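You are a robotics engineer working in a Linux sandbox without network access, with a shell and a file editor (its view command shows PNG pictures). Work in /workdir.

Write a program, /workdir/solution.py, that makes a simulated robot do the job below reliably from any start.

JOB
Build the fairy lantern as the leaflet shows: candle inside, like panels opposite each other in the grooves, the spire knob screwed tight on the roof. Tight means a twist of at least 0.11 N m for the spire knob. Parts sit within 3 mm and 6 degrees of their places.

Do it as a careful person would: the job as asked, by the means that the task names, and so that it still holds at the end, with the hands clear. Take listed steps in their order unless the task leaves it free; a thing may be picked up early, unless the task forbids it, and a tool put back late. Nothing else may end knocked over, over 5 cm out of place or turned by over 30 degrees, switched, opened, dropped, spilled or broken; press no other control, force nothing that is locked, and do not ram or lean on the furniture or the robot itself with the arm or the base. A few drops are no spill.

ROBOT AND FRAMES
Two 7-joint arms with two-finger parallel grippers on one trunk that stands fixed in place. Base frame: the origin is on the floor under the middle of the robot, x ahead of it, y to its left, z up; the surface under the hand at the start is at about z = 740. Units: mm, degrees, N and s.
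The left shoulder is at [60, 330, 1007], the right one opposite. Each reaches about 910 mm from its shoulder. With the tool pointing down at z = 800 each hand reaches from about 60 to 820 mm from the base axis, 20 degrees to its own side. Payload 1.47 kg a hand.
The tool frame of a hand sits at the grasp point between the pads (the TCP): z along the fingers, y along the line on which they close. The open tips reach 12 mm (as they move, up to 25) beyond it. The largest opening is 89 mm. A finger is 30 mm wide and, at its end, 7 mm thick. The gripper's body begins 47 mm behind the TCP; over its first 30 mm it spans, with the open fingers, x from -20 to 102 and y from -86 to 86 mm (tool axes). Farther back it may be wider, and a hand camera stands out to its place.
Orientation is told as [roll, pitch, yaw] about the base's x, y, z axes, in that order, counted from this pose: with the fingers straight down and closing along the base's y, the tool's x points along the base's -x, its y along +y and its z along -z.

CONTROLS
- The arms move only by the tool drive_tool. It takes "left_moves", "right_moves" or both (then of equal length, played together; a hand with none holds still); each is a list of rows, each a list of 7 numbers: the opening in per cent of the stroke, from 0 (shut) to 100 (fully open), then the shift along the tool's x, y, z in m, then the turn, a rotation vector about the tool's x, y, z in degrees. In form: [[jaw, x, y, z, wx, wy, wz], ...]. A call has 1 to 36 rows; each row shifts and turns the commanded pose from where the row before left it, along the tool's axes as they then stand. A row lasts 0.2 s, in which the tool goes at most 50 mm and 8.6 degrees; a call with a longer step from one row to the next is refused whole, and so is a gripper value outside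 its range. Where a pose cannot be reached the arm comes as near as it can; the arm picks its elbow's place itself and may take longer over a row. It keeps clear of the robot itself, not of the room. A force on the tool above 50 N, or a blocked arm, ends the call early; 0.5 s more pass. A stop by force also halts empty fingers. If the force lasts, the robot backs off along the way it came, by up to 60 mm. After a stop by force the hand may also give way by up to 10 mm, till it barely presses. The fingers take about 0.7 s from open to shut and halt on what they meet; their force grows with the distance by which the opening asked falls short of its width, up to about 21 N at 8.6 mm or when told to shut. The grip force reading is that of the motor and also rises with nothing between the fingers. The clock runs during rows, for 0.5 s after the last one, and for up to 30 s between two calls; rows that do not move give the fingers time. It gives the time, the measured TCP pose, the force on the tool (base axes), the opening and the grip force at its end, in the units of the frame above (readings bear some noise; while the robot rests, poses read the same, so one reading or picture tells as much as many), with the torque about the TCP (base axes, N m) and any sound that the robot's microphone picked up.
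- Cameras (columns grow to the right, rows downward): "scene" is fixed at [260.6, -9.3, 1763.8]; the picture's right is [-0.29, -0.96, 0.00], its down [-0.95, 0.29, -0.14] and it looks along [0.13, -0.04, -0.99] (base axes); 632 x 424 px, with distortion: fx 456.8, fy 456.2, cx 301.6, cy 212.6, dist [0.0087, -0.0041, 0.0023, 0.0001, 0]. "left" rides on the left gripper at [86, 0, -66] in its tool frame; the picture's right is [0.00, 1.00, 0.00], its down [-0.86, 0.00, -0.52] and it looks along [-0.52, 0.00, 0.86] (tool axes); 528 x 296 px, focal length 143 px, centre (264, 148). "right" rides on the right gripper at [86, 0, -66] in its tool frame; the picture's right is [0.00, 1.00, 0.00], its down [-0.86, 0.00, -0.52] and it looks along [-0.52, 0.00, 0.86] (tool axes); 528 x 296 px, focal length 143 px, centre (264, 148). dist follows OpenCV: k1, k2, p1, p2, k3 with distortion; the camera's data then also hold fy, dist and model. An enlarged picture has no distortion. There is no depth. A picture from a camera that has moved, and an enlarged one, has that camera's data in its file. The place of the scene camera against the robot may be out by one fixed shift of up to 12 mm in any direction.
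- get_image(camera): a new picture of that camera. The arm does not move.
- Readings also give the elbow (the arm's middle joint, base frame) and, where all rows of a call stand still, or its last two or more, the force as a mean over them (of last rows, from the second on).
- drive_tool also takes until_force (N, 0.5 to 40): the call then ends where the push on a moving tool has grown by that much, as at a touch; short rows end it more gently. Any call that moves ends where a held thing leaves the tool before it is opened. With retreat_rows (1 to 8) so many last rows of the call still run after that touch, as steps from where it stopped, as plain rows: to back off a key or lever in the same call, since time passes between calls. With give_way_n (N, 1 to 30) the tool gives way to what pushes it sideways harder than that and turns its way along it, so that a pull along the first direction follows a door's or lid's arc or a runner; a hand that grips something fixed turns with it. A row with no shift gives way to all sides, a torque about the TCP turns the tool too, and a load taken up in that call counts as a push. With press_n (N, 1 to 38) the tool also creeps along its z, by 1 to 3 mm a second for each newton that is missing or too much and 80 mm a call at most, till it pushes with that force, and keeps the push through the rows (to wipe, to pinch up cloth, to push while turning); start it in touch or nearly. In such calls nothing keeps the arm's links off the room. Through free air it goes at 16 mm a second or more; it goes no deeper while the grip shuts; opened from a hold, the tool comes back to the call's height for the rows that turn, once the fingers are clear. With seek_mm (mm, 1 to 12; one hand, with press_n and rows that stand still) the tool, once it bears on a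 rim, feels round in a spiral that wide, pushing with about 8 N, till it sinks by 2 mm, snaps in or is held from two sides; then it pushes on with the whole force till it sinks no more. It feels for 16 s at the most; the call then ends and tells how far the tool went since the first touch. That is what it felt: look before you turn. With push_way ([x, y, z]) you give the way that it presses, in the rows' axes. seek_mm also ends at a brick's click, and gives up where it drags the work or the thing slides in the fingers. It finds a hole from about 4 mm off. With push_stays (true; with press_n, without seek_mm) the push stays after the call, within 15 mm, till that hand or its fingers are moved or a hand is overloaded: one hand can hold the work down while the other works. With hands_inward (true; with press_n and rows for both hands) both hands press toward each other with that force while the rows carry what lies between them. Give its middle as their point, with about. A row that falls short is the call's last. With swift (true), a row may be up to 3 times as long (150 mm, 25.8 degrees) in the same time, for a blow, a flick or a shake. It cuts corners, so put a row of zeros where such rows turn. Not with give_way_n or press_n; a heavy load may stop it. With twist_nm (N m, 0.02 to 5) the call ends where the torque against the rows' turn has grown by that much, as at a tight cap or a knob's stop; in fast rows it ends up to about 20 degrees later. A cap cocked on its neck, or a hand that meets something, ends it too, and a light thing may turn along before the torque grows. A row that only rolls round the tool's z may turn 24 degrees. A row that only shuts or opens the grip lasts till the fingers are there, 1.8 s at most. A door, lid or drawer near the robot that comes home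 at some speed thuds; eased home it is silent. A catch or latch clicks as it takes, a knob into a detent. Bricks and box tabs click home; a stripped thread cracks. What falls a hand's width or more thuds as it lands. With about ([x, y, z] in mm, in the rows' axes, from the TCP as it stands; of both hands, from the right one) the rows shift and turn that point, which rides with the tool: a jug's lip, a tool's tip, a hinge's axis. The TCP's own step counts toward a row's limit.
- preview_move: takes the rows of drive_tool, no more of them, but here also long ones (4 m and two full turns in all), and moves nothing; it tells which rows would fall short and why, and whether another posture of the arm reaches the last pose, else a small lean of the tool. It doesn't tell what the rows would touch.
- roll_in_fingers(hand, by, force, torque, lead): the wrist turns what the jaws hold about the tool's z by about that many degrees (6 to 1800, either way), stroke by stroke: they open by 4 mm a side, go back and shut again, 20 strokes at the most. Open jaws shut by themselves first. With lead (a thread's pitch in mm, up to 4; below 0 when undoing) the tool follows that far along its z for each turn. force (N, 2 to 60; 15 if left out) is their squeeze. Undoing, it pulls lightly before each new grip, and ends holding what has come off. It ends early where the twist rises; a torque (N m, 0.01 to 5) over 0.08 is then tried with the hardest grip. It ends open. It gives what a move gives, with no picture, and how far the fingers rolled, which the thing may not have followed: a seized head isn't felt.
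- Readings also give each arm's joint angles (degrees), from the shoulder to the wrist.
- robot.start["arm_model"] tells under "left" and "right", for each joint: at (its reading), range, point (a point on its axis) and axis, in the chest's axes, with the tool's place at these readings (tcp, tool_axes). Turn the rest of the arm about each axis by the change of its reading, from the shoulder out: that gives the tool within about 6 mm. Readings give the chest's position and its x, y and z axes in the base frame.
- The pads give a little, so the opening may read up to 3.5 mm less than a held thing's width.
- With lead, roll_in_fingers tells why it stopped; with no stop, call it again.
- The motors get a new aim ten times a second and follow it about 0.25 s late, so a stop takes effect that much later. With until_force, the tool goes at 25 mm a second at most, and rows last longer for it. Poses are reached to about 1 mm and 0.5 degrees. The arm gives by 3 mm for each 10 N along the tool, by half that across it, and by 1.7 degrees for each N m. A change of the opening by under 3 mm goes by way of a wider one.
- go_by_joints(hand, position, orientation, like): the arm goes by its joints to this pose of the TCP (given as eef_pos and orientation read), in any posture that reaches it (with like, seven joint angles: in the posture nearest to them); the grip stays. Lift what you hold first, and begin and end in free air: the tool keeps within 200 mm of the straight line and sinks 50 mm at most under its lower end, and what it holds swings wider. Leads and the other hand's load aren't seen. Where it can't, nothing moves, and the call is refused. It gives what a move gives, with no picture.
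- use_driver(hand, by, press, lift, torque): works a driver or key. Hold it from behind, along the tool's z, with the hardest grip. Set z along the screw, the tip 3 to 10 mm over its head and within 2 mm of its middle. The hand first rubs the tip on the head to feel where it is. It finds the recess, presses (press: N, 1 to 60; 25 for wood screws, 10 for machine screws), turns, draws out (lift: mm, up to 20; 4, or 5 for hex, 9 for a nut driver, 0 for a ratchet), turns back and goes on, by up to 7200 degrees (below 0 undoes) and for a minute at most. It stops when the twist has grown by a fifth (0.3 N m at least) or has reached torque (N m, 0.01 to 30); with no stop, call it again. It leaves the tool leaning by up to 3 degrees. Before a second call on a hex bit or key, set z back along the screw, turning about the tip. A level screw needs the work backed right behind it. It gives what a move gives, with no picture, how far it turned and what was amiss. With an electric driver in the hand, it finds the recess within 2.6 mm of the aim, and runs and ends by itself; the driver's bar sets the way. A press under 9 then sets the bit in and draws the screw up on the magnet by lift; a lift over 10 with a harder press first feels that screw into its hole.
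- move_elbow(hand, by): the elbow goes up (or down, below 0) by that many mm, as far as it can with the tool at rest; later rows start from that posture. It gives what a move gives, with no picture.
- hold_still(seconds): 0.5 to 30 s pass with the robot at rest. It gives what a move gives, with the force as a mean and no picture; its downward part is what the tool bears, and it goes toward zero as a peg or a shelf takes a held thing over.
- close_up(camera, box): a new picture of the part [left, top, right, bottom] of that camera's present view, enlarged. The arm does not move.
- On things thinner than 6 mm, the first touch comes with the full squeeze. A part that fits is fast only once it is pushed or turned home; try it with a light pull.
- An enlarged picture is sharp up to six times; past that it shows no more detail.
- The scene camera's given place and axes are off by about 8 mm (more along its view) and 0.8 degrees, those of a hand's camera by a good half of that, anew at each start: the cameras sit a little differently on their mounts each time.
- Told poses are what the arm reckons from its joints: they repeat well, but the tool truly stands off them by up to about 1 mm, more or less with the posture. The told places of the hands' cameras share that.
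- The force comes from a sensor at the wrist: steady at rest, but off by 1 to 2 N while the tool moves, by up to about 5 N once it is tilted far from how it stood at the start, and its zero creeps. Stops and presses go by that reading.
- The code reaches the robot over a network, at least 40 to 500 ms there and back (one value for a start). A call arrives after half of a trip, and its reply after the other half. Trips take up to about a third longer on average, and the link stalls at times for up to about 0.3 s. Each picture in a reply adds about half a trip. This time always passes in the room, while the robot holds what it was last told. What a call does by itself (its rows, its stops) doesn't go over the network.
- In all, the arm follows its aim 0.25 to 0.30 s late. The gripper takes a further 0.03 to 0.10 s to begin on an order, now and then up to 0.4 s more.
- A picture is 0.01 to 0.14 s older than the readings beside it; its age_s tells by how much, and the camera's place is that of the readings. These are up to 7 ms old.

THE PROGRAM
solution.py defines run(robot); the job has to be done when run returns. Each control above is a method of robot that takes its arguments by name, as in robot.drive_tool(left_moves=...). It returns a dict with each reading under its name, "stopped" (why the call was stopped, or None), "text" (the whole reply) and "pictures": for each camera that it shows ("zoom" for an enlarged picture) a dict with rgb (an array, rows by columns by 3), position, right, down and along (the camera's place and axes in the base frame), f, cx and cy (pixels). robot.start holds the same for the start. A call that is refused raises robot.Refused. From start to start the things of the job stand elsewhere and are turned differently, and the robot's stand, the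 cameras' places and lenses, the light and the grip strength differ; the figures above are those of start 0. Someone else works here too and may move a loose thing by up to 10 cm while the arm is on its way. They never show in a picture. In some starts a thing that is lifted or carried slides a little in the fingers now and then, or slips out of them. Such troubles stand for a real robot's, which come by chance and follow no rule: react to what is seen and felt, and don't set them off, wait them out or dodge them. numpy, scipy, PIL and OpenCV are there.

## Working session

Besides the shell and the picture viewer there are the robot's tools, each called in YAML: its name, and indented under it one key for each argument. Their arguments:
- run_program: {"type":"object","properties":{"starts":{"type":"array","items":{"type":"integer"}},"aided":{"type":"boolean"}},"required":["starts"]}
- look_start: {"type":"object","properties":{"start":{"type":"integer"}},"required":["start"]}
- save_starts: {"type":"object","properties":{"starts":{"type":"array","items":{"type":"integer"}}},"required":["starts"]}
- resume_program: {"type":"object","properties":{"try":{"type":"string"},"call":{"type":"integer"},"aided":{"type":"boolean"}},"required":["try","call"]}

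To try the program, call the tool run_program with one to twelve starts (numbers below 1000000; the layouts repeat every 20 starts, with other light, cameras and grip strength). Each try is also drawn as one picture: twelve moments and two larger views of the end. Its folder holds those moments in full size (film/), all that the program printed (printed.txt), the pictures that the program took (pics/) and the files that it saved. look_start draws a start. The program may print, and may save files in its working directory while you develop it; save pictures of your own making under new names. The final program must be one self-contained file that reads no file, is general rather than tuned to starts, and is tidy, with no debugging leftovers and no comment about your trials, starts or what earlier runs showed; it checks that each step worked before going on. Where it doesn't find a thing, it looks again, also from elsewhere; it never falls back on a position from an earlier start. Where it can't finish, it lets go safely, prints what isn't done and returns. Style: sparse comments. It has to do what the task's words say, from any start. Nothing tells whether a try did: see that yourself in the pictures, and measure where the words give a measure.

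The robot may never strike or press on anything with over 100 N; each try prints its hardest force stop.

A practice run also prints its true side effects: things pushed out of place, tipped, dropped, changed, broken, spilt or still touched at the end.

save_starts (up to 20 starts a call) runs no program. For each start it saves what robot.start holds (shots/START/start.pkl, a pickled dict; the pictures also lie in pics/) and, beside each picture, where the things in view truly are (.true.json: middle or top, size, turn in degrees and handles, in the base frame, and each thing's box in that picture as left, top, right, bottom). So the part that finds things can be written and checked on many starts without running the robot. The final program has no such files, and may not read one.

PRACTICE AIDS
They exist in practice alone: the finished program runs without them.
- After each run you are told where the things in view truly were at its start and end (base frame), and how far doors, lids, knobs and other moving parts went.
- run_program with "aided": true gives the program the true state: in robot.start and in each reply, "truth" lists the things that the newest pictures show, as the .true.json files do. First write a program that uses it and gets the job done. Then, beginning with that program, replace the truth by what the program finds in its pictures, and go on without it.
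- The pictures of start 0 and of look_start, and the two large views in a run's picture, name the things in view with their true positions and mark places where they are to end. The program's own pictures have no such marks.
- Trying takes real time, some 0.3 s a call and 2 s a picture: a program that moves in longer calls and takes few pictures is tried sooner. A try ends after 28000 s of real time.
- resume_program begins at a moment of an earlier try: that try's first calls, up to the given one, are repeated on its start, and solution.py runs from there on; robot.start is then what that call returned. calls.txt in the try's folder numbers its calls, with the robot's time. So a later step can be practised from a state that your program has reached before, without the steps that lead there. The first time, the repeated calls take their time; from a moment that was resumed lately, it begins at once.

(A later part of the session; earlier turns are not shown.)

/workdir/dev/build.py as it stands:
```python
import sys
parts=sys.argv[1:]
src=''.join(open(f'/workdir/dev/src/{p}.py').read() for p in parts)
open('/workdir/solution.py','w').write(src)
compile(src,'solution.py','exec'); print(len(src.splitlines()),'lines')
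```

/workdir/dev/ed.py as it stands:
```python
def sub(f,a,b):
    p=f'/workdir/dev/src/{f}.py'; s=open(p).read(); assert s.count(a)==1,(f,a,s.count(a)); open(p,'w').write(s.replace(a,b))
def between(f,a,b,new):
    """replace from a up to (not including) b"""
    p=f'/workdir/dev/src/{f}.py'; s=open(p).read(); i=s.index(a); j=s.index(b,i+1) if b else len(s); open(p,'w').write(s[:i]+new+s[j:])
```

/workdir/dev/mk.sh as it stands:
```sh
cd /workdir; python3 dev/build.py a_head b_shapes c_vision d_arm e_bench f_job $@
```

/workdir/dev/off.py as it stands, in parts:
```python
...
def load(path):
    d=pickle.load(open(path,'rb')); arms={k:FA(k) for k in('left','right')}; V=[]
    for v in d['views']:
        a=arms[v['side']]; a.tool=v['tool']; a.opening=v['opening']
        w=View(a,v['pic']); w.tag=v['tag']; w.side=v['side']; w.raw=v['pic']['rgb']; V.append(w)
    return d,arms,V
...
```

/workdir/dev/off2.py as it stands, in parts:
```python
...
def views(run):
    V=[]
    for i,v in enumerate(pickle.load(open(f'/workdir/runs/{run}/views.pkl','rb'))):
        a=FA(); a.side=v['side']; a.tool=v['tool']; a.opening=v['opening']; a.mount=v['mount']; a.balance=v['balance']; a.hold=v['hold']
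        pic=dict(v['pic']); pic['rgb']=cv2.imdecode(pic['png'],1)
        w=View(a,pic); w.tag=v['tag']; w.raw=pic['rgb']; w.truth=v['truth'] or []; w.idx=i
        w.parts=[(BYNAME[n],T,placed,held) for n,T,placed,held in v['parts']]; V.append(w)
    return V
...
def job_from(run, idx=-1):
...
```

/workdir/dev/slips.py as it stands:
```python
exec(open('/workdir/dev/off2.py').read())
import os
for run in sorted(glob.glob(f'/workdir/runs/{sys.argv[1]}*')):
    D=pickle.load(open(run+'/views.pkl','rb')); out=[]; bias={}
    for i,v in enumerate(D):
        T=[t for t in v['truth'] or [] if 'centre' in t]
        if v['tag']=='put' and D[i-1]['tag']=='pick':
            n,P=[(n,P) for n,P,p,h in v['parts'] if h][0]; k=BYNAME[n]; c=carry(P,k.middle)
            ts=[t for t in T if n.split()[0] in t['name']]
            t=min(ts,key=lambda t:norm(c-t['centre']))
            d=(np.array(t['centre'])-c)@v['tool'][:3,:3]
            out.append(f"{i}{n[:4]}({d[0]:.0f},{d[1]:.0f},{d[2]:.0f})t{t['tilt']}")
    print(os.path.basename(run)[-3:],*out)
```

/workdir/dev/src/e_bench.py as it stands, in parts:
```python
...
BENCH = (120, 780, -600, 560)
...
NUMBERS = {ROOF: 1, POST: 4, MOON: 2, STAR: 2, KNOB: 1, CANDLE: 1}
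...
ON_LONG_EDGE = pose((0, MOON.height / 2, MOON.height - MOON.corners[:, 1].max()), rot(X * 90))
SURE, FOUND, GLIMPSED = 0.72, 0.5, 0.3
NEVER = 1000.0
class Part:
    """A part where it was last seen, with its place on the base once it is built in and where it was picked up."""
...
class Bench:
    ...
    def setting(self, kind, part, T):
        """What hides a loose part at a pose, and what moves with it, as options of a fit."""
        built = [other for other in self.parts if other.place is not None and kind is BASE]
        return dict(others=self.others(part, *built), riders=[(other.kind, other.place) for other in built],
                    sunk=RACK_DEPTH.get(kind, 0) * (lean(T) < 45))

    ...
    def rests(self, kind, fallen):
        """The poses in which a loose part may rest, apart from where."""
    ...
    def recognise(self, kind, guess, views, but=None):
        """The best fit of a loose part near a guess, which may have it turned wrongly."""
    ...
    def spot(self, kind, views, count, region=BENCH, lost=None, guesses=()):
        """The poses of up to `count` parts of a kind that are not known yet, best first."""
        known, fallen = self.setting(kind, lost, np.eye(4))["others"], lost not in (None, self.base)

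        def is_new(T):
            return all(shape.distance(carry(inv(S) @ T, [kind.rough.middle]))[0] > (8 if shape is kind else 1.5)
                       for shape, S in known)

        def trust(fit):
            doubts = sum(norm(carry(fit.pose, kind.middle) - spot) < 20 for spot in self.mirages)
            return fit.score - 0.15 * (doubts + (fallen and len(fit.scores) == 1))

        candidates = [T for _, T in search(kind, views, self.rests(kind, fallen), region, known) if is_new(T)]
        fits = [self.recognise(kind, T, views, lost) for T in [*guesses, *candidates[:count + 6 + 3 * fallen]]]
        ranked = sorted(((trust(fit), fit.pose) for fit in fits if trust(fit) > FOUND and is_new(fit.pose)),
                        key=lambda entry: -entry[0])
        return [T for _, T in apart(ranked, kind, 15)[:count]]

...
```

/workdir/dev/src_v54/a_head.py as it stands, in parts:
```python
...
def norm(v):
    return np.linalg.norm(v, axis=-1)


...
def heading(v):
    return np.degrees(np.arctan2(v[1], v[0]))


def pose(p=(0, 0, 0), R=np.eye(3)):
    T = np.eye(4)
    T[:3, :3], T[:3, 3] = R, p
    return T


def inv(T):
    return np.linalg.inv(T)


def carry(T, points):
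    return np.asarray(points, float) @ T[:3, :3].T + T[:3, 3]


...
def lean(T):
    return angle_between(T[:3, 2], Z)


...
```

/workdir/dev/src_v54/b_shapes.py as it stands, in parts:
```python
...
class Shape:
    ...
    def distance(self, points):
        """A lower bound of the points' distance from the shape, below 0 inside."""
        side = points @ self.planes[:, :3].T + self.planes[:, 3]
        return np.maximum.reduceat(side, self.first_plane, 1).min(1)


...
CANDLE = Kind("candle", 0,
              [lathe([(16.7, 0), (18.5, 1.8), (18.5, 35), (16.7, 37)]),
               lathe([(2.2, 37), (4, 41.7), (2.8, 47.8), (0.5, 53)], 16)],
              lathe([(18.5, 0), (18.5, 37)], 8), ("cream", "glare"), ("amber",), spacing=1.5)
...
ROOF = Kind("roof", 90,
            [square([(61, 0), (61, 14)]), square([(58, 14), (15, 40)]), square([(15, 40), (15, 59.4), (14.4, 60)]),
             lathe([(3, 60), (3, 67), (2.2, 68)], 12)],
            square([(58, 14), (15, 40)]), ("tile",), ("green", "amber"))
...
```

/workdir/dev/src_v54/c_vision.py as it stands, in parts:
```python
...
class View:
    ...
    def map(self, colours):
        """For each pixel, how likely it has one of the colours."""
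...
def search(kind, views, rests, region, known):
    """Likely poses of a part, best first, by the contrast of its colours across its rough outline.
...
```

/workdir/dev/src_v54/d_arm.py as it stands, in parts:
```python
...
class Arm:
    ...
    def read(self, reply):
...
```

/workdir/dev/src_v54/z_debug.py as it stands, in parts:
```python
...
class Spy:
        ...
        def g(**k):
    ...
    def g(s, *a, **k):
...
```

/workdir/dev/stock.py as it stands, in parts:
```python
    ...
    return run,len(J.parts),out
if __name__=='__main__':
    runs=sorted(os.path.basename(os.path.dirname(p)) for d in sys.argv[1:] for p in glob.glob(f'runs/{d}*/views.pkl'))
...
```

View /tmp/m1.png

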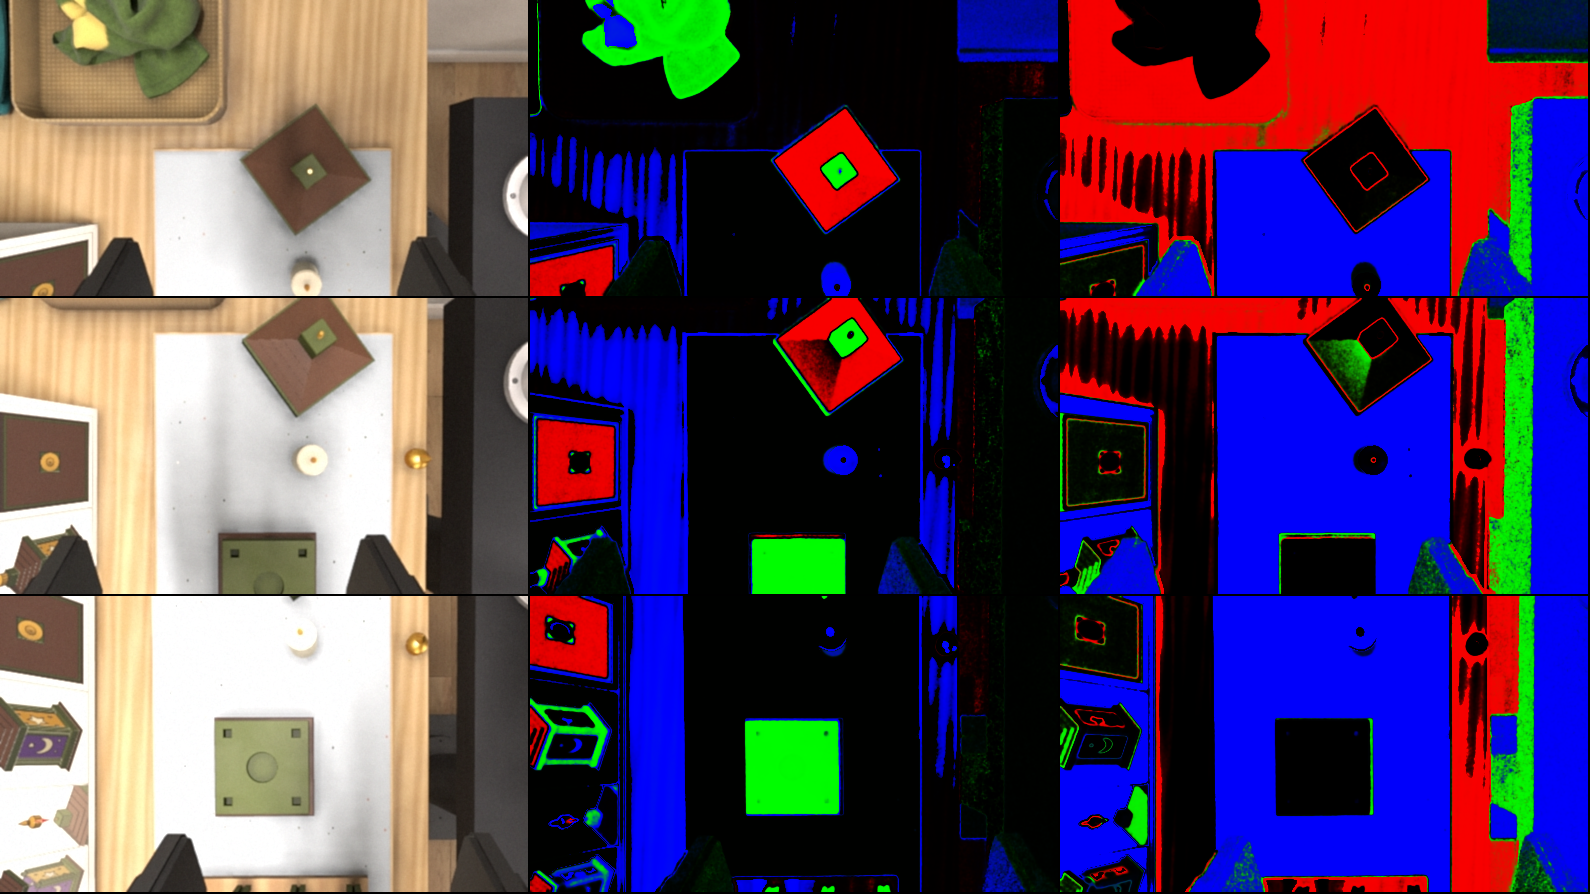

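```bash
cd /workdir; cat > /tmp/a.py <<'E'
exec(open('/workdir/dev/off2.py').read())
J,V=job_from('054_start1407',24)
J.parts=J.parts[:1]
for rng in (range(0,6),range(91,97),range(99,105)):
  vs=[V[i] for i in rng]
  for kind in (ROOF,CANDLE):
    c=search(kind,vs,J.rests(kind,False),BENCH,[])
    print(kind.name,[(round(s,2),carry(T,kind.middle).round().tolist(),round(heading(T[:3,0]))) for s,T in c[:8]])
    for s,T in c[:7]:
        f=J.recognise(kind,T,vs)
        print('   ',round(f.score,2),f.scores.round(2).tolist(),carry(f.pose,kind.middle),round(lean(f.pose)),round(heading(f.pose[:3,0])))
E
python3 /tmp/a.py | sed 's/np.float64//g' | cut -c1-330
```

```text
roof [((0.53), [400.0, -368.0, 785.0], 40), ((0.27), [416.0, -352.0, 785.0], 30), ((0.27), [408.0, -392.0, 785.0], 30), ((0.27), [384.0, -352.0, 785.0], 40), ((0.27), [376.0, -384.0, 785.0], 40), ((0.23), [744.0, -216.0, 785.0], 0), ((0.22), [736.0, -248.0, 785.0], 80), ((0.2), [352.0, -400.0, 785.0], 40)]
    0.5 [0.41, 0.61] [ 393.  -367.   785.2] 0 36
    0.2 [0.17, 0.22] [ 415.1 -350.3  785. ] 5 36
    0.26 [0.2, 0.36] [ 416.2 -399.5  785.3] 1 36
    0.27 [0.19, 0.37] [ 385.6 -357.   785. ] 0 36
    0.21 [0.2, 0.23] [ 375.9 -379.5  784.7] 1 36
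    0.32 [0.39, 0.24] [ 747.7 -213.6  788.6] 5 -6
    0.18 [0.14, 0.2] [ 741.7 -244.4  785.7] 1 84
candle [((0.51), [393.0, -226.0, 777.0], 0), ((0.4), [670.0, -540.0, 758.0], 180), ((0.34), [687.0, -555.0, 758.0], 60), ((0.29), [656.0, -534.0, 777.0], 0), ((0.28), [267.0, -176.0, 758.0], 180), ((0.27), [267.0, -136.0, 769.0], 0), ((0.27), [267.0, -109.0, 769.0], 180), ((0.27), [383.0, -218.0, 758.0], -120)]
    0.53 [0.7, 0.77, 0.19] [ 393.9 -226.7  777.2] 1 0
    0.59 [0.64] [ 666.1 -541.4  764.2] 28 4
    0.58 [0.63] [ 668.9 -543.6  759.5] 27 4
    0.61 [0.66] [ 657.3 -534.4  779.2] 30 4
    0.22 [0.13, 0.33] [ 250.  -192.6  752.3] 83 3
    0.2 [0.03, 0.33, 0.14] [ 271.4 -135.1  778.3] 93 -2
    0.2 [0.09, 0.33, 0.15] [ 270.9 -126.1  777.1] 93 -3
roof [((0.54), [400.0, -368.0, 785.0], 40), ((0.29), [384.0, -352.0, 785.0], 30), ((0.28), [376.0, -376.0, 785.0], 30), ((0.27), [736.0, -216.0, 785.0], 0), ((0.26), [408.0, -392.0, 785.0], 30), ((0.26), [416.0, -352.0, 785.0], 30), ((0.25), [736.0, -240.0, 785.0], 0), ((0.21), [360.0, -392.0, 785.0], 40)]
    0.44 [0.34, 0.55] [ 393.1 -366.9  784.4] 0 36
    0.44 [0.34, 0.55] [ 393.  -366.8  784.3] 0 36
    0.17 [0.15, 0.2] [ 380.  -376.3  784.8] 1 36
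    0.33 [0.48, 0.13] [ 744.9 -208.9  788.6] 2 0
    0.25 [0.18, 0.33] [ 415.7 -396.   784.1] 4 36
    0.15 [0.11, 0.21] [ 417.4 -348.5  784.6] 2 36
    0.27 [0.27, 0.28] [ 742.7 -242.3  792.4] 5 -1
candle [((0.32), [446.0, -72.0, 777.0], 0), ((0.3), [435.0, -498.0, 758.0], 180), ((0.3), [684.0, -270.0, 758.0], 180), ((0.29), [666.0, -532.0, 769.0], 180), ((0.29), [606.0, -369.0, 777.0], 0), ((0.29), [732.0, -391.0, 758.0], 0), ((0.29), [694.0, -544.0, 758.0], 60), ((0.28), [435.0, -473.0, 769.0], 180)]
    0.69 [0.67, 0.78] [446.  -66.1 790.9] 5 0
    0.24 [0.26] [ 434.9 -494.2  761.4] 91 -179
    0.33 [0.39, 0.39, 0.23] [ 685.7 -268.7  755.9] 92 -1
    0.48 [0.53] [ 664.6 -532.2  775.1] 30 3
    0.18 [0.24, 0.12] [ 606.5 -366.3  778.6] 31 4
    0.24 [0.29, 0.21] [ 740.7 -389.2  749.5] 87 -5
    0.51 [0.55] [ 677.2 -537.6  759.9] 40 7
roof [((0.44), [400.0, -368.0, 785.0], 40), ((0.29), [368.0, -384.0, 785.0], 40), ((0.26), [736.0, -240.0, 785.0], 0), ((0.26), [384.0, -352.0, 785.0], 40), ((0.25), [416.0, -352.0, 785.0], 30), ((0.23), [736.0, -208.0, 785.0], 0), ((0.22), [432.0, -416.0, 785.0], 40), ((0.21), [368.0, -336.0, 785.0], 40)]
    0.58 [0.53, 0.64] [ 392.4 -367.1  784.8] 0 36
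    0.23 [0.26, 0.21] [ 369.2 -383.6  785.1] 1 36
    0.22 [0.25, 0.2] [ 742.8 -240.6  783.9] 4 -1
    0.58 [0.53, 0.64] [ 392.4 -367.1  784.7] 0 36
    0.24 [0.27, 0.21] [ 416.2 -350.1  784.4] 0 36
    0.3 [0.44, 0.15] [ 742.7 -207.7  784.4] 3 2
    0.21 [0.18, 0.25] [ 432.8 -422.7  785.5] 1 36
candle [((0.42), [662.0, -537.0, 766.0], 0), ((0.38), [698.0, -334.0, 777.0], 0), ((0.31), [435.0, -72.0, 777.0], 0), ((0.31), [694.0, -583.0, 758.0], 60), ((0.3), [449.0, -69.0, 758.0], 0), ((0.29), [323.0, -510.0, 758.0], 0), ((0.28), [677.0, -572.0, 769.0], -120), ((0.28), [323.0, -480.0, 758.0], 180)]
    0.61 [0.66] [ 656.7 -534.7  765.7] 34 6
    0.18 [0.06, 0.23, 0.19] [ 695.  -325.1  765. ] 84 -1
    0.71 [0.82, 0.68] [444.3 -66.9 788.4] 12 -3
    0.52 [0.56] [ 679.4 -577.1  759.1] 21 -4
    0.54 [0.28, 0.83] [446.6 -61.6 769.3] 4 0
    0.33 [0.36] [ 319.6 -513.9  752.4] 83 2
    0.46 [0.5] [ 675.4 -572.8  770.5] 24 -4
```

```bash
cd /workdir; cat > /tmp/a.py <<'E'
exec(open('/workdir/dev/off2.py').read())
import os
from multiprocessing import Pool
def one(run):
    try: J,V=job_from(run,24)
    except Exception as e: return run,None
    first=[v for v in V if len(v.parts)>3]
    if not first: return run,None
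    # true places: the first near measurement of each kind
    vs=V[:6]; J.parts=[J.base]; J.base.pose=first[0].parts[0][1]; J.board_z=J.base.pose[2,3]
    out={}
    for kind,number in NUMBERS.items():
        known=J.setting(kind,None,np.eye(4))['others']
        def is_new(T): return all(shape.distance(carry(inv(S) @ T, [kind.rough.middle]))[0] > (8 if shape is kind else 1.5) for shape, S in known)
        c=[(s,T) for s,T in search(kind,vs,J.rests(kind,False),BENCH,known) if is_new(T)][:number+6]
        fits=[(s,J.recognise(kind,T,vs)) for s,T in c]
        fits=sorted([(s,f) for s,f in fits if is_new(f.pose)],key=lambda e:-e[1].score)
        keep=[]
        for s,f in fits:
            if all(norm(carry(f.pose,kind.middle)-carry(g.pose,kind.middle))>15 for _,g in keep): keep.append((s,f))
        out[kind.name]=[(round(float(f.score),2),round(float(s),2),len(f.scores),carry(f.pose,kind.middle).round().tolist()) for s,f in keep]
        J.parts+=[Part(kind,f.pose) for s,f in keep[:number] if f.score>0.4]
    return run,out
if __name__=='__main__':
    runs=[r for r in sorted(os.listdir('/workdir/runs')) if r[:3] in ('041','042','046','052','053','054') and os.path.exists(f'/workdir/runs/{r}/views.pkl')]
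    R=dict(Pool(2).map(one,runs))
    pickle.dump(R,open('/tmp/stock.pkl','wb'))
    for r,o in R.items():
        if not o: continue
        s=''
        for kind,n in NUMBERS.items():
            L=o[kind.name]+[(0,0,0,0)]*5
            s+=f' | {kind.name[:4]} {L[n-1][0]:.2f}/{L[n-1][1]:.2f}/{L[n-1][2]} {L[n][0]:.2f}/{L[n][1]:.2f}/{L[n][2]}'
        print(r[9:],s.replace('0.','.'))
E
time python3 /tmp/a.py
```

```text
Still running in the background as job /tmp/bash_jobs.1000/4e778aa143b7 (pid 13415).
```

```bash
cat /tmp/bash_jobs.1000/4e778aa143b7/stdout | head; top -bn1 | head -12
```

```text
top - 10:16:19 up 17:32,  0 users,  load average: 2.36, 2.32, 2.31
Tasks: 85 total, 3 running, 82 sleep, 0 d-sleep, 0 stopped, 0 zombie
%Cpu(s):100.0 us,  0.0 sy,  0.0 ni,  0.0 id,  0.0 wa,  0.0 hi,  0.0 si,  0.0 st 
MiB Mem :   3984.7 total,   2361.3 free,   1315.0 used,    560.9 buff/cache     
MiB Swap:      0.0 total,      0.0 free,      0.0 used.   2669.7 avail Mem 

  PID USER      PR  NI    VIRT    RES    SHR S  %CPU  %MEM     TIME+ COMMAND
13421 agent     20   0  825404 357636  23616 R 103.1   8.8  18:54.62 python3.13
13422 agent     20   0 1159064 688896  23812 R  98.2  16.9  18:52.37 python3.13
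 6357 root      20   0       0      0      0 I   4.9   0.0   2:26.45 kdamond.0
    1 root      10 -10   67752  14768   9928 S   0.0   0.4   4:11.31 process_a+
    2 root      20   0       0      0      0 S   0.0   0.0   0:00.01 kthreadd
```

```bash
cat /tmp/bash_jobs.1000/4e778aa143b7/stdout | sed 's/| [a-z]\{4\} /| /g'; cat /tmp/bash_jobs.1000/4e778aa143b7/stderr | tail -5
```

```text
1000  | .75/.53/2 .40/.29/2 | .80/.65/2 .41/.27/1 | .85/.78/2 .47/.41/3 | .79/.72/2 .38/.37/3 | .81/.74/2 .50/.29/1 | .80/.33/2 .44/.20/2
1001  | .82/.20/3 .38/.30/2 | .77/.64/2 .31/.27/1 | .83/.64/2 .52/.35/1 | .59/.22/2 .42/.32/1 | .79/.29/3 .48/.22/2 | .79/.34/3 .42/.24/3
1002  | .58/.25/3 .35/.24/1 | .79/.54/2 .42/.20/3 | .82/.69/2 .58/.31/1 | .75/.69/3 .40/.30/2 | .74/.32/3 .40/.26/1 | .77/.67/3 .39/.27/1
1003  | .67/.50/2 .54/.28/1 | .79/.59/2 .41/.20/3 | .82/.68/2 .49/.34/3 | .77/.66/3 .35/.29/2 | .76/.38/2 .56/.22/1 | .75/.39/2 .45/.22/3
1004  | .66/.43/3 .30/.26/3 | .76/.58/2 .47/.39/1 | .83/.49/2 .55/.51/1 | .81/.73/2 .43/.35/2 | .79/.69/3 .44/.27/1 | .67/.18/3 .48/.18/3
1005  | .54/.28/2 .33/.29/2 | .77/.68/2 .54/.25/3 | .84/.68/3 .45/.31/6 | .81/.69/3 .45/.45/3 | .77/.22/3 .55/.19/1 | .71/.60/2 .36/.24/1
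1006  | .67/.74/2 .37/.34/2 | .73/.49/2 .51/.28/1 | .74/.59/2 .58/.31/1 | .74/.57/2 .50/.24/2 | .74/.27/2 .49/.32/1 | .65/.40/3 .41/.22/1
1007  | .73/.54/2 .33/.22/2 | .80/.63/2 .50/.26/2 | .82/.71/2 .50/.33/3 | .78/.62/3 .40/.33/2 | .81/.70/2 .45/.31/1 | .76/.31/3 .44/.19/3
1008  | .76/.54/3 .37/.25/2 | .76/.58/2 .45/.41/1 | .84/.61/2 .58/.50/1 | .81/.73/2 .43/.35/2 | .81/.69/2 .47/.26/1 | .81/.23/2 .44/.21/2
1009  | .65/.41/3 .32/.29/2 | .79/.68/2 .52/.24/1 | .84/.76/2 .40/.37/2 | .77/.73/2 .37/.40/3 | .77/.73/2 .44/.28/1 | .74/.32/2 .46/.20/2
1010  | .67/.63/3 .40/.32/3 | .74/.56/3 .53/.39/1 | .83/.47/2 .50/.42/1 | .80/.63/2 .44/.30/2 | .80/.71/3 .42/.34/2 | .78/.36/3 .37/.23/2
1011  | .72/.38/2 .35/.25/2 | .74/.53/2 .43/.22/2 | .84/.65/2 .44/.33/2 | .79/.70/2 .41/.29/2 | .79/.68/2 .45/.26/2 | .71/.23/2 .39/.22/2
1012  | .76/.31/2 .36/.28/2 | .80/.63/2 .58/.30/2 | .85/.66/3 .41/.30/1 | .82/.49/3 .46/.35/3 | .80/.76/2 .53/.24/1 | .74/.36/2 .54/.21/2
1013  | .71/.76/2 .44/.28/1 | .77/.52/3 .45/.25/1 | .84/.69/2 .50/.37/2 | .78/.38/2 .36/.34/2 | .81/.41/2 .50/.25/1 | .69/.23/3 .46/.24/2
1014  | .66/.66/2 .31/.27/2 | .75/.57/3 .39/.23/2 | .84/.69/2 .47/.33/2 | .81/.70/2 .46/.31/2 | .80/.75/2 .38/.25/2 | .78/.18/3 .43/.20/2
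1015  | .61/.52/2 .31/.23/2 | .78/.65/2 .51/.25/1 | .84/.77/2 .48/.35/2 | .76/.72/2 .42/.36/3 | .74/.66/3 .41/.26/1 | .79/.37/3 .37/.24/2
1016  | .77/.62/2 .43/.26/2 | .74/.21/2 .55/.23/3 | .84/.68/2 .40/.31/1 | .79/.53/2 .45/.34/2 | .75/.64/3 .47/.29/3 | .74/.54/2 .50/.29/2
1017  | .75/.58/2 .37/.35/2 | .74/.56/2 .53/.21/3 | .83/.53/2 .49/.37/1 | .80/.72/2 .41/.33/2 | .81/.25/3 .44/.28/1 | .74/.26/3 .43/.21/3
1018  | .66/.68/2 .34/.28/2 | .80/.70/2 .53/.28/1 | .85/.73/2 .50/.40/1 | .83/.58/2 .46/.36/2 | .80/.19/2 .35/.27/1 | .82/.39/3 .46/.25/1
1019  | .56/.39/3 .37/.29/1 | .74/.55/2 .50/.29/1 | .83/.72/2 .38/.40/3 | .76/.67/2 .50/.26/2 | .74/.67/2 .45/.25/1 | .70/.58/3 .44/.29/2
1120  | .59/.28/3 .29/.28/2 | .83/.65/2 .52/.34/1 | .85/.78/2 .51/.33/3 | .78/.71/2 .38/.36/3 | .77/.28/2 .46/.27/1 | .72/.31/2 .50/.19/3
1121  | .77/.22/3 .33/.21/2 | .79/.61/2 .43/.23/2 | .84/.65/2 .52/.32/6 | .75/.42/2 .38/.32/1 | .81/.16/2 .43/.24/2 | .81/.64/2 .49/.20/2
1122  | .64/.29/1 .61/.46/3 | .80/.59/2 .44/.23/2 | .82/.71/2 .50/.35/3 | .78/.70/3 .39/.33/3 | .75/.64/3 .54/.22/1 | .74/.31/3 .50/.18/2
1123  | .56/.29/2 .29/.26/2 | .78/.54/2 .41/.21/3 | .83/.69/3 .59/.30/1 | .78/.65/3 .42/.32/3 | .73/.66/2 .41/.25/1 | .74/.68/2 .39/.24/2
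1124  | .68/.23/3 .33/.29/2 | .77/.70/2 .44/.39/1 | .84/.55/2 .50/.35/2 | .81/.72/2 .40/.37/2 | .82/.74/3 .45/.29/1 | .64/.47/3 .45/.20/2
1125  | .74/.31/2 .42/.22/2 | .79/.67/2 .56/.30/2 | .84/.64/3 .47/.30/1 | .81/.49/3 .48/.29/3 | .82/.25/3 .54/.24/1 | .78/.25/2 .54/.25/1
1126  | .70/.74/2 .36/.34/2 | .77/.59/2 .53/.25/1 | .80/.39/2 .45/.34/1 | .81/.64/2 .45/.25/2 | .80/.67/2 .41/.20/2 | .67/.24/3 .46/.21/2
1127  | .65/.51/2 .33/.20/2 | .78/.53/2 .42/.22/2 | .82/.65/2 .53/.33/1 | .76/.70/3 .41/.24/3 | .80/.68/2 .42/.27/1 | .70/.74/3 .41/.24/2
1128  | .75/.48/3 .40/.31/2 | .79/.59/2 .50/.36/1 | .83/.48/2 .47/.42/1 | .82/.66/2 .41/.35/2 | .80/.74/2 .47/.29/1 | .78/.26/2 .43/.20/2
1129  | .76/.53/3 .38/.32/3 | .79/.72/2 .59/.35/1 | .84/.67/2 .43/.37/2 | .77/.73/2 .39/.35/3 | .81/.21/3 .40/.21/1 | .58/.48/2 .55/.28/1
1133  | .70/.63/2 .40/.28/2 | .74/.55/3 .49/.31/1 | .84/.70/2 .48/.35/2 | .69/.34/2 .39/.26/2 | .83/.67/2 .49/.26/1 | .59/.23/3 .42/.27/2
1139  | .72/.31/3 .36/.27/1 | .77/.58/2 .59/.26/1 | .84/.70/2 .44/.32/2 | .77/.68/2 .56/.25/3 | .81/.72/2 .47/.26/1 | .73/.28/3 .45/.24/2
1202  | .75/.20/3 .47/.33/1 | .80/.67/2 .42/.23/2 | .82/.65/2 .50/.36/3 | .77/.62/3 .40/.33/2 | .83/.24/3 .57/.25/1 | .78/.72/3 .59/.22/1
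1203  | .68/.49/2 .49/.25/1 | .75/.50/2 .35/.23/1 | .81/.71/2 .43/.31/1 | .72/.69/3 .37/.32/2 | .71/.68/2 .57/.23/1 | .77/.22/2 .41/.25/2
1206  | .61/.51/2 .35/.32/2 | .77/.60/2 .43/.46/1 | .79/.42/2 .59/.30/6 | .79/.59/2 .42/.35/2 | .81/.63/2 .41/.31/2 | .65/.23/3 .40/.21/1
1208  | .72/.47/3 .41/.29/2 | .76/.60/2 .47/.38/1 | .83/.54/2 .58/.50/1 | .79/.72/2 .43/.35/2 | .75/.61/2 .62/.28/2 | .78/.21/2 .42/.19/2
1209  | .76/.22/3 .38/.33/3 | .74/.66/2 .49/.30/1 | .84/.46/2 .53/.35/2 | .77/.67/2 .49/.32/3 | .80/.71/2 .49/.30/1 | .78/.24/2 .56/.20/2
1212  | .65/.31/2 .34/.24/2 | .78/.64/2 .58/.23/3 | .83/.67/3 .41/.37/2 | .80/.48/3 .46/.31/3 | .77/.57/2 .50/.28/1 | .74/.30/2 .56/.29/2
1213  | .66/.58/2 .39/.23/2 | .77/.50/3 .48/.33/1 | .84/.69/2 .48/.33/2 | .75/.32/2 .38/.35/2 | .79/.32/2 .47/.26/1 | .59/.51/3 .40/.24/2
1214  | .70/.74/2 .33/.27/2 | .72/.62/3 .43/.22/2 | .83/.53/2 .48/.40/2 | .77/.32/2 .34/.33/2 | .81/.78/2 .36/.25/2 | .80/.25/3 .41/.24/1
1215  | .75/.53/2 .34/.26/2 | .80/.69/2 .40/.23/2 | .85/.78/2 .43/.34/2 | .80/.72/2 .47/.32/3 | .81/.75/3 .50/.30/1 | .75/.40/3 .48/.23/3
1216  | .76/.64/2 .44/.28/2 | .75/.55/2 .58/.27/2 | .85/.71/2 .43/.40/2 | .83/.56/2 .40/.33/2 | .76/.28/3 .60/.27/1 | .76/.33/2 .52/.20/2
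1219  | .60/.31/3 .39/.26/2 | .76/.54/2 .60/.32/1 | .81/.73/2 .44/.34/2 | .79/.63/3 .56/.22/3 | .77/.71/2 .47/.25/1 | .74/.62/3 .43/.28/2
1228  | .70/.59/3 .39/.32/2 | .80/.57/2 .51/.37/1 | .82/.50/2 .57/.31/2 | .77/.73/2 .36/.34/2 | .77/.70/3 .43/.24/1 | .71/.36/2 .37/.24/1
1300  | .65/.25/3 .35/.23/3 | .77/.57/2 .47/.36/1 | .85/.56/2 .40/.37/2 | .78/.68/2 .45/.31/3 | .79/.74/2 .47/.27/1 | .78/.34/3 .45/.21/2
1301  | .83/.30/3 .46/.19/2 | .80/.61/2 .38/.25/1 | .84/.70/2 .49/.44/2 | .69/.24/2 .38/.34/2 | .81/.15/3 .48/.26/2 | .80/.22/3 .45/.23/3
1304  | .73/.42/2 .38/.28/2 | .77/.58/2 .50/.38/1 | .83/.43/2 .42/.37/1 | .81/.72/2 .40/.35/2 | .81/.24/3 .44/.27/1 | .65/.46/3 .45/.19/3
1305  | .69/.43/2 .41/.29/2 | .80/.17/2 .56/.25/3 | .84/.68/3 .41/.38/2 | .82/.51/3 .47/.39/3 | .82/.24/3 .50/.28/1 | .76/.22/2 .45/.24/1
1307  | .74/.53/2 .33/.26/2 | .73/.51/2 .39/.24/2 | .82/.71/3 .49/.32/3 | .72/.69/3 .35/.33/3 | .82/.23/3 .59/.25/1 | .78/.30/3 .42/.20/3
1310  | .76/.34/3 .38/.29/3 | .73/.52/3 .43/.26/2 | .83/.57/2 .46/.34/1 | .79/.65/2 .42/.28/2 | .84/.27/3 .44/.26/1 | .78/.32/3 .38/.21/2
1311  | .75/.29/2 .37/.24/1 | .73/.58/1 .44/.24/2 | .84/.68/2 .47/.31/1 | .79/.51/2 .38/.29/2 | .79/.30/2 .38/.24/3 | .76/.24/2 .53/.22/2
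1317  | .70/.30/2 .36/.35/2 | .76/.61/2 .48/.39/1 | .83/.52/2 .48/.32/2 | .80/.73/2 .42/.36/2 | .79/.74/3 .43/.30/1 | .67/.33/3 .41/.25/2
1400  | .60/.27/3 .30/.25/3 | .77/.43/2 .48/.34/1 | .84/.57/3 .52/.33/2 | .77/.69/2 .40/.30/2 | .74/.24/2 .46/.26/1 | .76/.24/2 .53/.21/2
1401  | .76/.19/3 .37/.32/2 | .80/.62/2 .33/.28/1 | .83/.55/2 .55/.30/6 | .72/.43/1 .42/.33/2 | .80/.15/3 .58/.18/1 | .80/.34/3 .41/.21/3
1404  | .58/.38/3 .26/.24/3 | .74/.56/2 .55/.29/2 | .83/.49/2 .51/.46/1 | .80/.73/2 .41/.33/2 | .76/.63/3 .44/.28/1 | .62/.22/3 .44/.21/2
1405  | .66/.44/2 .38/.24/2 | .79/.64/2 .53/.31/3 | .85/.68/3 .40/.37/2 | .82/.52/3 .46/.35/3 | .82/.81/3 .41/.13/1 | .79/.22/2 .52/.17/1
1407  | .50/.53/2 .32/.23/2 | .75/.49/2 .41/.22/2 | .82/.65/2 .46/.33/1 | .73/.62/3 .39/.32/2 | .77/.65/2 .35/.26/2 | .61/.29/1 .59/.40/1
1410  | .67/.46/3 .38/.32/2 | .75/.55/2 .54/.26/1 | .82/.54/2 .48/.28/1 | .80/.64/2 .38/.28/2 | .81/.23/3 .43/.25/1 | .78/.33/3 .40/.26/2
1411  | .76/.40/1 .41/.28/2 | .77/.47/2 .47/.23/2 | .84/.62/2 .44/.36/2 | .78/.70/2 .40/.32/2 | .80/.76/2 .39/.29/3 | .74/.24/2 .43/.27/2
1417  | .71/.60/2 .38/.32/2 | .72/.50/2 .51/.37/1 | .82/.48/2 .42/.51/1 | .76/.72/2 .41/.33/2 | .80/.72/3 .45/.26/1 | .73/.26/3 .38/.24/2
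1418  | .75/.71/2 .35/.24/2 | .81/.23/2 .60/.28/1 | .85/.76/2 .46/.42/1 | .83/.54/3 .48/.35/2 | .79/.73/2 .43/.29/1 | .80/.22/3 .40/.17/2
1426  | .66/.52/2 .45/.35/2 | .75/.52/2 .53/.24/1 | .79/.48/2 .61/.31/6 | .80/.60/2 .44/.31/2 | .77/.40/2 .39/.27/2 | .66/.36/3 .53/.21/3
1428  | .70/.58/3 .38/.32/2 | .72/.62/2 .51/.39/1 | .83/.43/2 .50/.37/1 | .81/.72/2 .38/.35/2 | .79/.69/2 .42/.26/1 | .80/.65/2 .42/.22/2
1435  | .72/.52/2 .32/.25/2 | .80/.63/2 .40/.24/1 | .84/.75/2 .49/.43/3 | .77/.69/2 .40/.40/2 | .80/.25/3 .49/.25/1 | .82/.49/3 .41/.21/3

real	20m13.671s
user	38m4.986s
sys	0m13.600s
```

```bash
cd /workdir; cat > /tmp/e.py <<'E'
exec(open('/workdir/dev/ed.py').read())
sub('e_bench','return fit.score - 0.15 * (doubts + (fallen and len(fit.scores) == 1))','return fit.score - 0.15 * (doubts + (len(fit.scores) == 1))')
sub('e_bench','''        ranked = sorted(((trust(fit), fit.pose) for fit in fits if trust(fit) > FOUND and is_new(fit.pose)),
''','''        least = LIKELY if region is BENCH else FOUND
        ranked = sorted(((trust(fit), fit.pose) for fit in fits if trust(fit) > least and is_new(fit.pose)),
''')
sub('e_bench','SURE, FOUND, GLIMPSED = 0.72, 0.5, 0.3','SURE, FOUND, LIKELY, GLIMPSED = 0.72, 0.5, 0.4, 0.3')
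E
python3 /tmp/e.py; grep -n "GLIMPSED\|LIKELY\|0\.4\b" dev/src/[ef]_*.py; cat > /tmp/a.py <<'E'
import pickle
R=pickle.load(open('/tmp/stock.pkl','rb'))
N={'roof':1,'post':4,'moon panel':2,'star panel':2,'spire knob':1,'candle':1}
for r,o in R.items():
    for k,n in N.items():
        L=o[k]; M=sorted(L,key=lambda e:-(e[0]-0.15*(e[2]==1)))
        if sorted(map(str,L[:n]))!=sorted(map(str,M[:n])): print(r,k,L[:n+1])
E
python3 /tmp/a.py
```

```text
dev/src/e_bench.py:12:SURE, FOUND, LIKELY, GLIMPSED = 0.72, 0.5, 0.4, 0.3
dev/src/e_bench.py:262:        views = [view for view in views if view.shows(carry(guess, kind.rough.corners)).mean() > 0.4] or views
dev/src/e_bench.py:295:        least = LIKELY if region is BENCH else FOUND
dev/src/f_job.py:251:        if fit.scores[-1] < max(0.15, 0.4 * fit.score):
dev/src/f_job.py:315:        if fit.score < GLIMPSED:
dev/src/f_job.py:334:        if fit.score < 0.4:
dev/src/f_job.py:343:                    [0.3, 0.3, 1.0 if drop or pushed else 0.4, 0.2, 3 if pushed else 0.4, 0.3], **options)
dev/src/f_job.py:387:    def fit_in_place(self, part, place, views, freedom=(0.7, 0.7, 0.4, 1, 1, 1)):
046_start1122 roof [(0.64, 0.29, 1, [778.0, -202.0, 785.0]), (0.61, 0.46, 3, [472.0, -247.0, 784.0])]
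054_start1407 candle [(0.61, 0.29, 1, [657.0, -534.0, 779.0]), (0.59, 0.4, 1, [666.0, -541.0, 764.0])]
```

```bash
cd /workdir; for p in 041 042 046 052 054; do echo "== $p"; cat runs/${p}_*/printed.txt | grep "Trying\|Stopped" | sed 's/[0-9.]\+ mm and [0-9.]\+/N/' | sort | uniq -c; done; grep -c "" /dev/null; python3 dev/slips.py 054 2>&1 | tail -30
```

```text
== 041
      2 Trying again: a candle is not where it was.
      1 Trying again: a moon panel sits N degrees off.
      1 Trying again: a spire knob is not where it was.
      1 Trying again: a spire knob lay where no hand could take it.
      1 Trying again: a spire knob slipped out of the fingers.
      1 Trying again: a star panel is nowhere to be seen.
== 042
      1 Stopped, as a post cannot be built in. Not done: post, roof, spire knob.
      1 Trying again: a post is not in its place.
      3 Trying again: a post slipped out of the fingers.
      1 Trying again: a roof is not where it was.
      1 Trying again: a spire knob is not where it was.
      1 Trying again: a star panel slipped out of the fingers.
     14 Trying again: the left arm does not reach its goal.
== 046
      1 Stopped, as a star panel cannot be built in. Not done: star panel, roof, spire knob.
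      1 Trying again: a candle is not where it was.
      1 Trying again: a moon panel is not where it was.
      2 Trying again: a post is not in its place.
      3 Trying again: a post lay where no hand could take it.
      1 Trying again: a post sits N degrees off.
      1 Trying again: a post slipped out of the fingers.
      1 Trying again: a roof is not where it was.
      1 Trying again: a roof slipped out of the fingers.
      1 Trying again: a spire knob slipped out of the fingers.
      4 Trying again: a star panel does not go into its place.
      1 Trying again: a star panel is not in its place.
      5 Trying again: a star panel is not where it was.
== 052
      1 Trying again: a roof slipped out of the fingers.
      1 Trying again: a spire knob is not where it was.
      2 Trying again: a spire knob slipped out of the fingers.
== 054
      1 Trying again: a candle is not where it was.
      1 Trying again: a post lay where no hand could take it.
      2 Trying again: a post slipped out of the fingers.
      1 Trying again: a roof is nowhere to be seen.
      2 Trying again: a roof was not gripped well.
      3 Trying again: the right arm does not reach its goal.
0
400
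401
404
405
407
410
411
417
418
426
428
435
```

```bash
cd /workdir; cat dev/src/z_drop.py; cat dev/drop.txt; cat dev/summ.py; ls runs | cut -c1-3 | uniq -c | tail -22 | tr '\n' ' '; grep -l "DROP\|drop" runs/*/log.txt | cut -c6-8 | uniq -c | tr '\n' ' '
```

```text
# ================================================================ FORCED DROPS (development only)
import random
DROP = dict(armed=False, rng=None, plan=None, count=collections.Counter())
WHICH = lambda rng: {('post', rng.randint(1, 4)), (rng.choice(['moon panel', 'star panel']), rng.randint(1, 2)), (rng.choice(['candle', 'roof', 'spire knob']), 1)}
_put = Job.put
def _put2(s, arm, place):
    if DROP['rng'] is None:
        DROP['rng'] = random.Random(int(abs(arm.mount).sum() * 1e6)); DROP['plan'] = eval(open('/workdir/dev/drop.txt').read())(DROP['rng']); log('NOTE plan', DROP['plan'])
    n = arm.load.kind.name; DROP['count'][n] += 1
    DROP['armed'] = (n, DROP['count'][n]) in DROP['plan']
    return _put(s, arm, place)
Job.put = _put2
_dr2 = Arm.drive
def _drive2(s, rows, **o):
    if s.load and DROP['armed'] and len(rows) > 5 and not o:
        DROP['armed'] = False; k = DROP['rng'].randrange(0, len(rows) - 3)
        _dr2(s, rows[:k] + [[min(100, (s.width + 14) / STROKE * 100)] + r[1:] for r in rows[k:k + 3]] + [s.row()] * 3)
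        s.aim = s.tool; log('NOTE forced drop', s.load.kind.name, f'row {k} of {len(rows)}', (s.tool @ s.hold)[:3, 3]); return 'dropped'
    return _dr2(s, rows, **o)
Arm.drive = _drive2
lambda rng: {('moon panel', rng.randint(1, 2)), ('star panel', rng.randint(1, 2))}
import sys,re,glob
for d in sys.argv[1:]:
  for run in sorted(glob.glob(f'/workdir/runs/{d}*')):
    L=open(run+'/log.txt').read().split('\n'); print('==',run.split('/')[-1], open(run+'/printed.txt').read().strip().split('\n')[-2:][0][:100]); line=''
    for l in L:
        t=l[12:] if l.startswith('[') else l
        if re.match(r'(TROUBLE|STOP|REFUSED|MISSED|Traceback|find_again|NOTE|hand_over)',t) or 'Error' in l or ('SOUND' in t and 'thud' not in t): 
            if line: print('  ',line); line=''
            print('  ',re.sub(r' +',' ',l)[:190])
        elif t.startswith('plan'):
            m=re.match(r'plan (.*) cost (\S+) (\w+) at .* pitch (-?\d+)',t); plan=f"{m[1][:4]}/{m[3][0]}{'/p'+m[4] if m[4]!='0' else ''}{'/c%.0f'%float(m[2]) if float(m[2])>40 else ''}"; n=0; slid=''
            if 'relay' in t and 'relay' not in line[-8:]: line+=f' {plan} relay'
        elif "until_force" in t and t.strip().startswith("drive"): n+=1
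        elif "press_n" in t: plan+="+p"
        elif t.startswith('track_load') and float(t.split()[2])>2: slid+=f" sl{float(t.split()[2]):.0f}"
        elif t.startswith('put'):
            dz=float(t.split()[2]); line+=f" {plan}{' x%d'%n if n>1 else ''}{slid}{' dz%.0f'%dz if abs(dz)>1.5 else ''};"
    print('  ',line, L[-2][:12])
      1 033       1 034       1 035       1 036       4 037       6 038       1 039       1 040      10 041      10 042       1 043       1 044       1 045      12 046       1 047       1 048       1 049       1 050       1 051      12 052       8 053      12 054       6 019       1 023       1 031       1 032       6 038       1 045       8 053 
```

```bash
cd /workdir; echo "lambda rng: {('post', rng.randint(2, 4)), (rng.choice(['candle', 'roof', 'spire knob', 'spire knob']), 1)}" > dev/drop.txt; sh dev/mk.sh z_debug z_drop; python3 -c "import ast;ast.parse(open('solution.py').read())"; rm -rf dev/src_v55; cp -r dev/src dev/src_v55
```

```text
1803 lines
```

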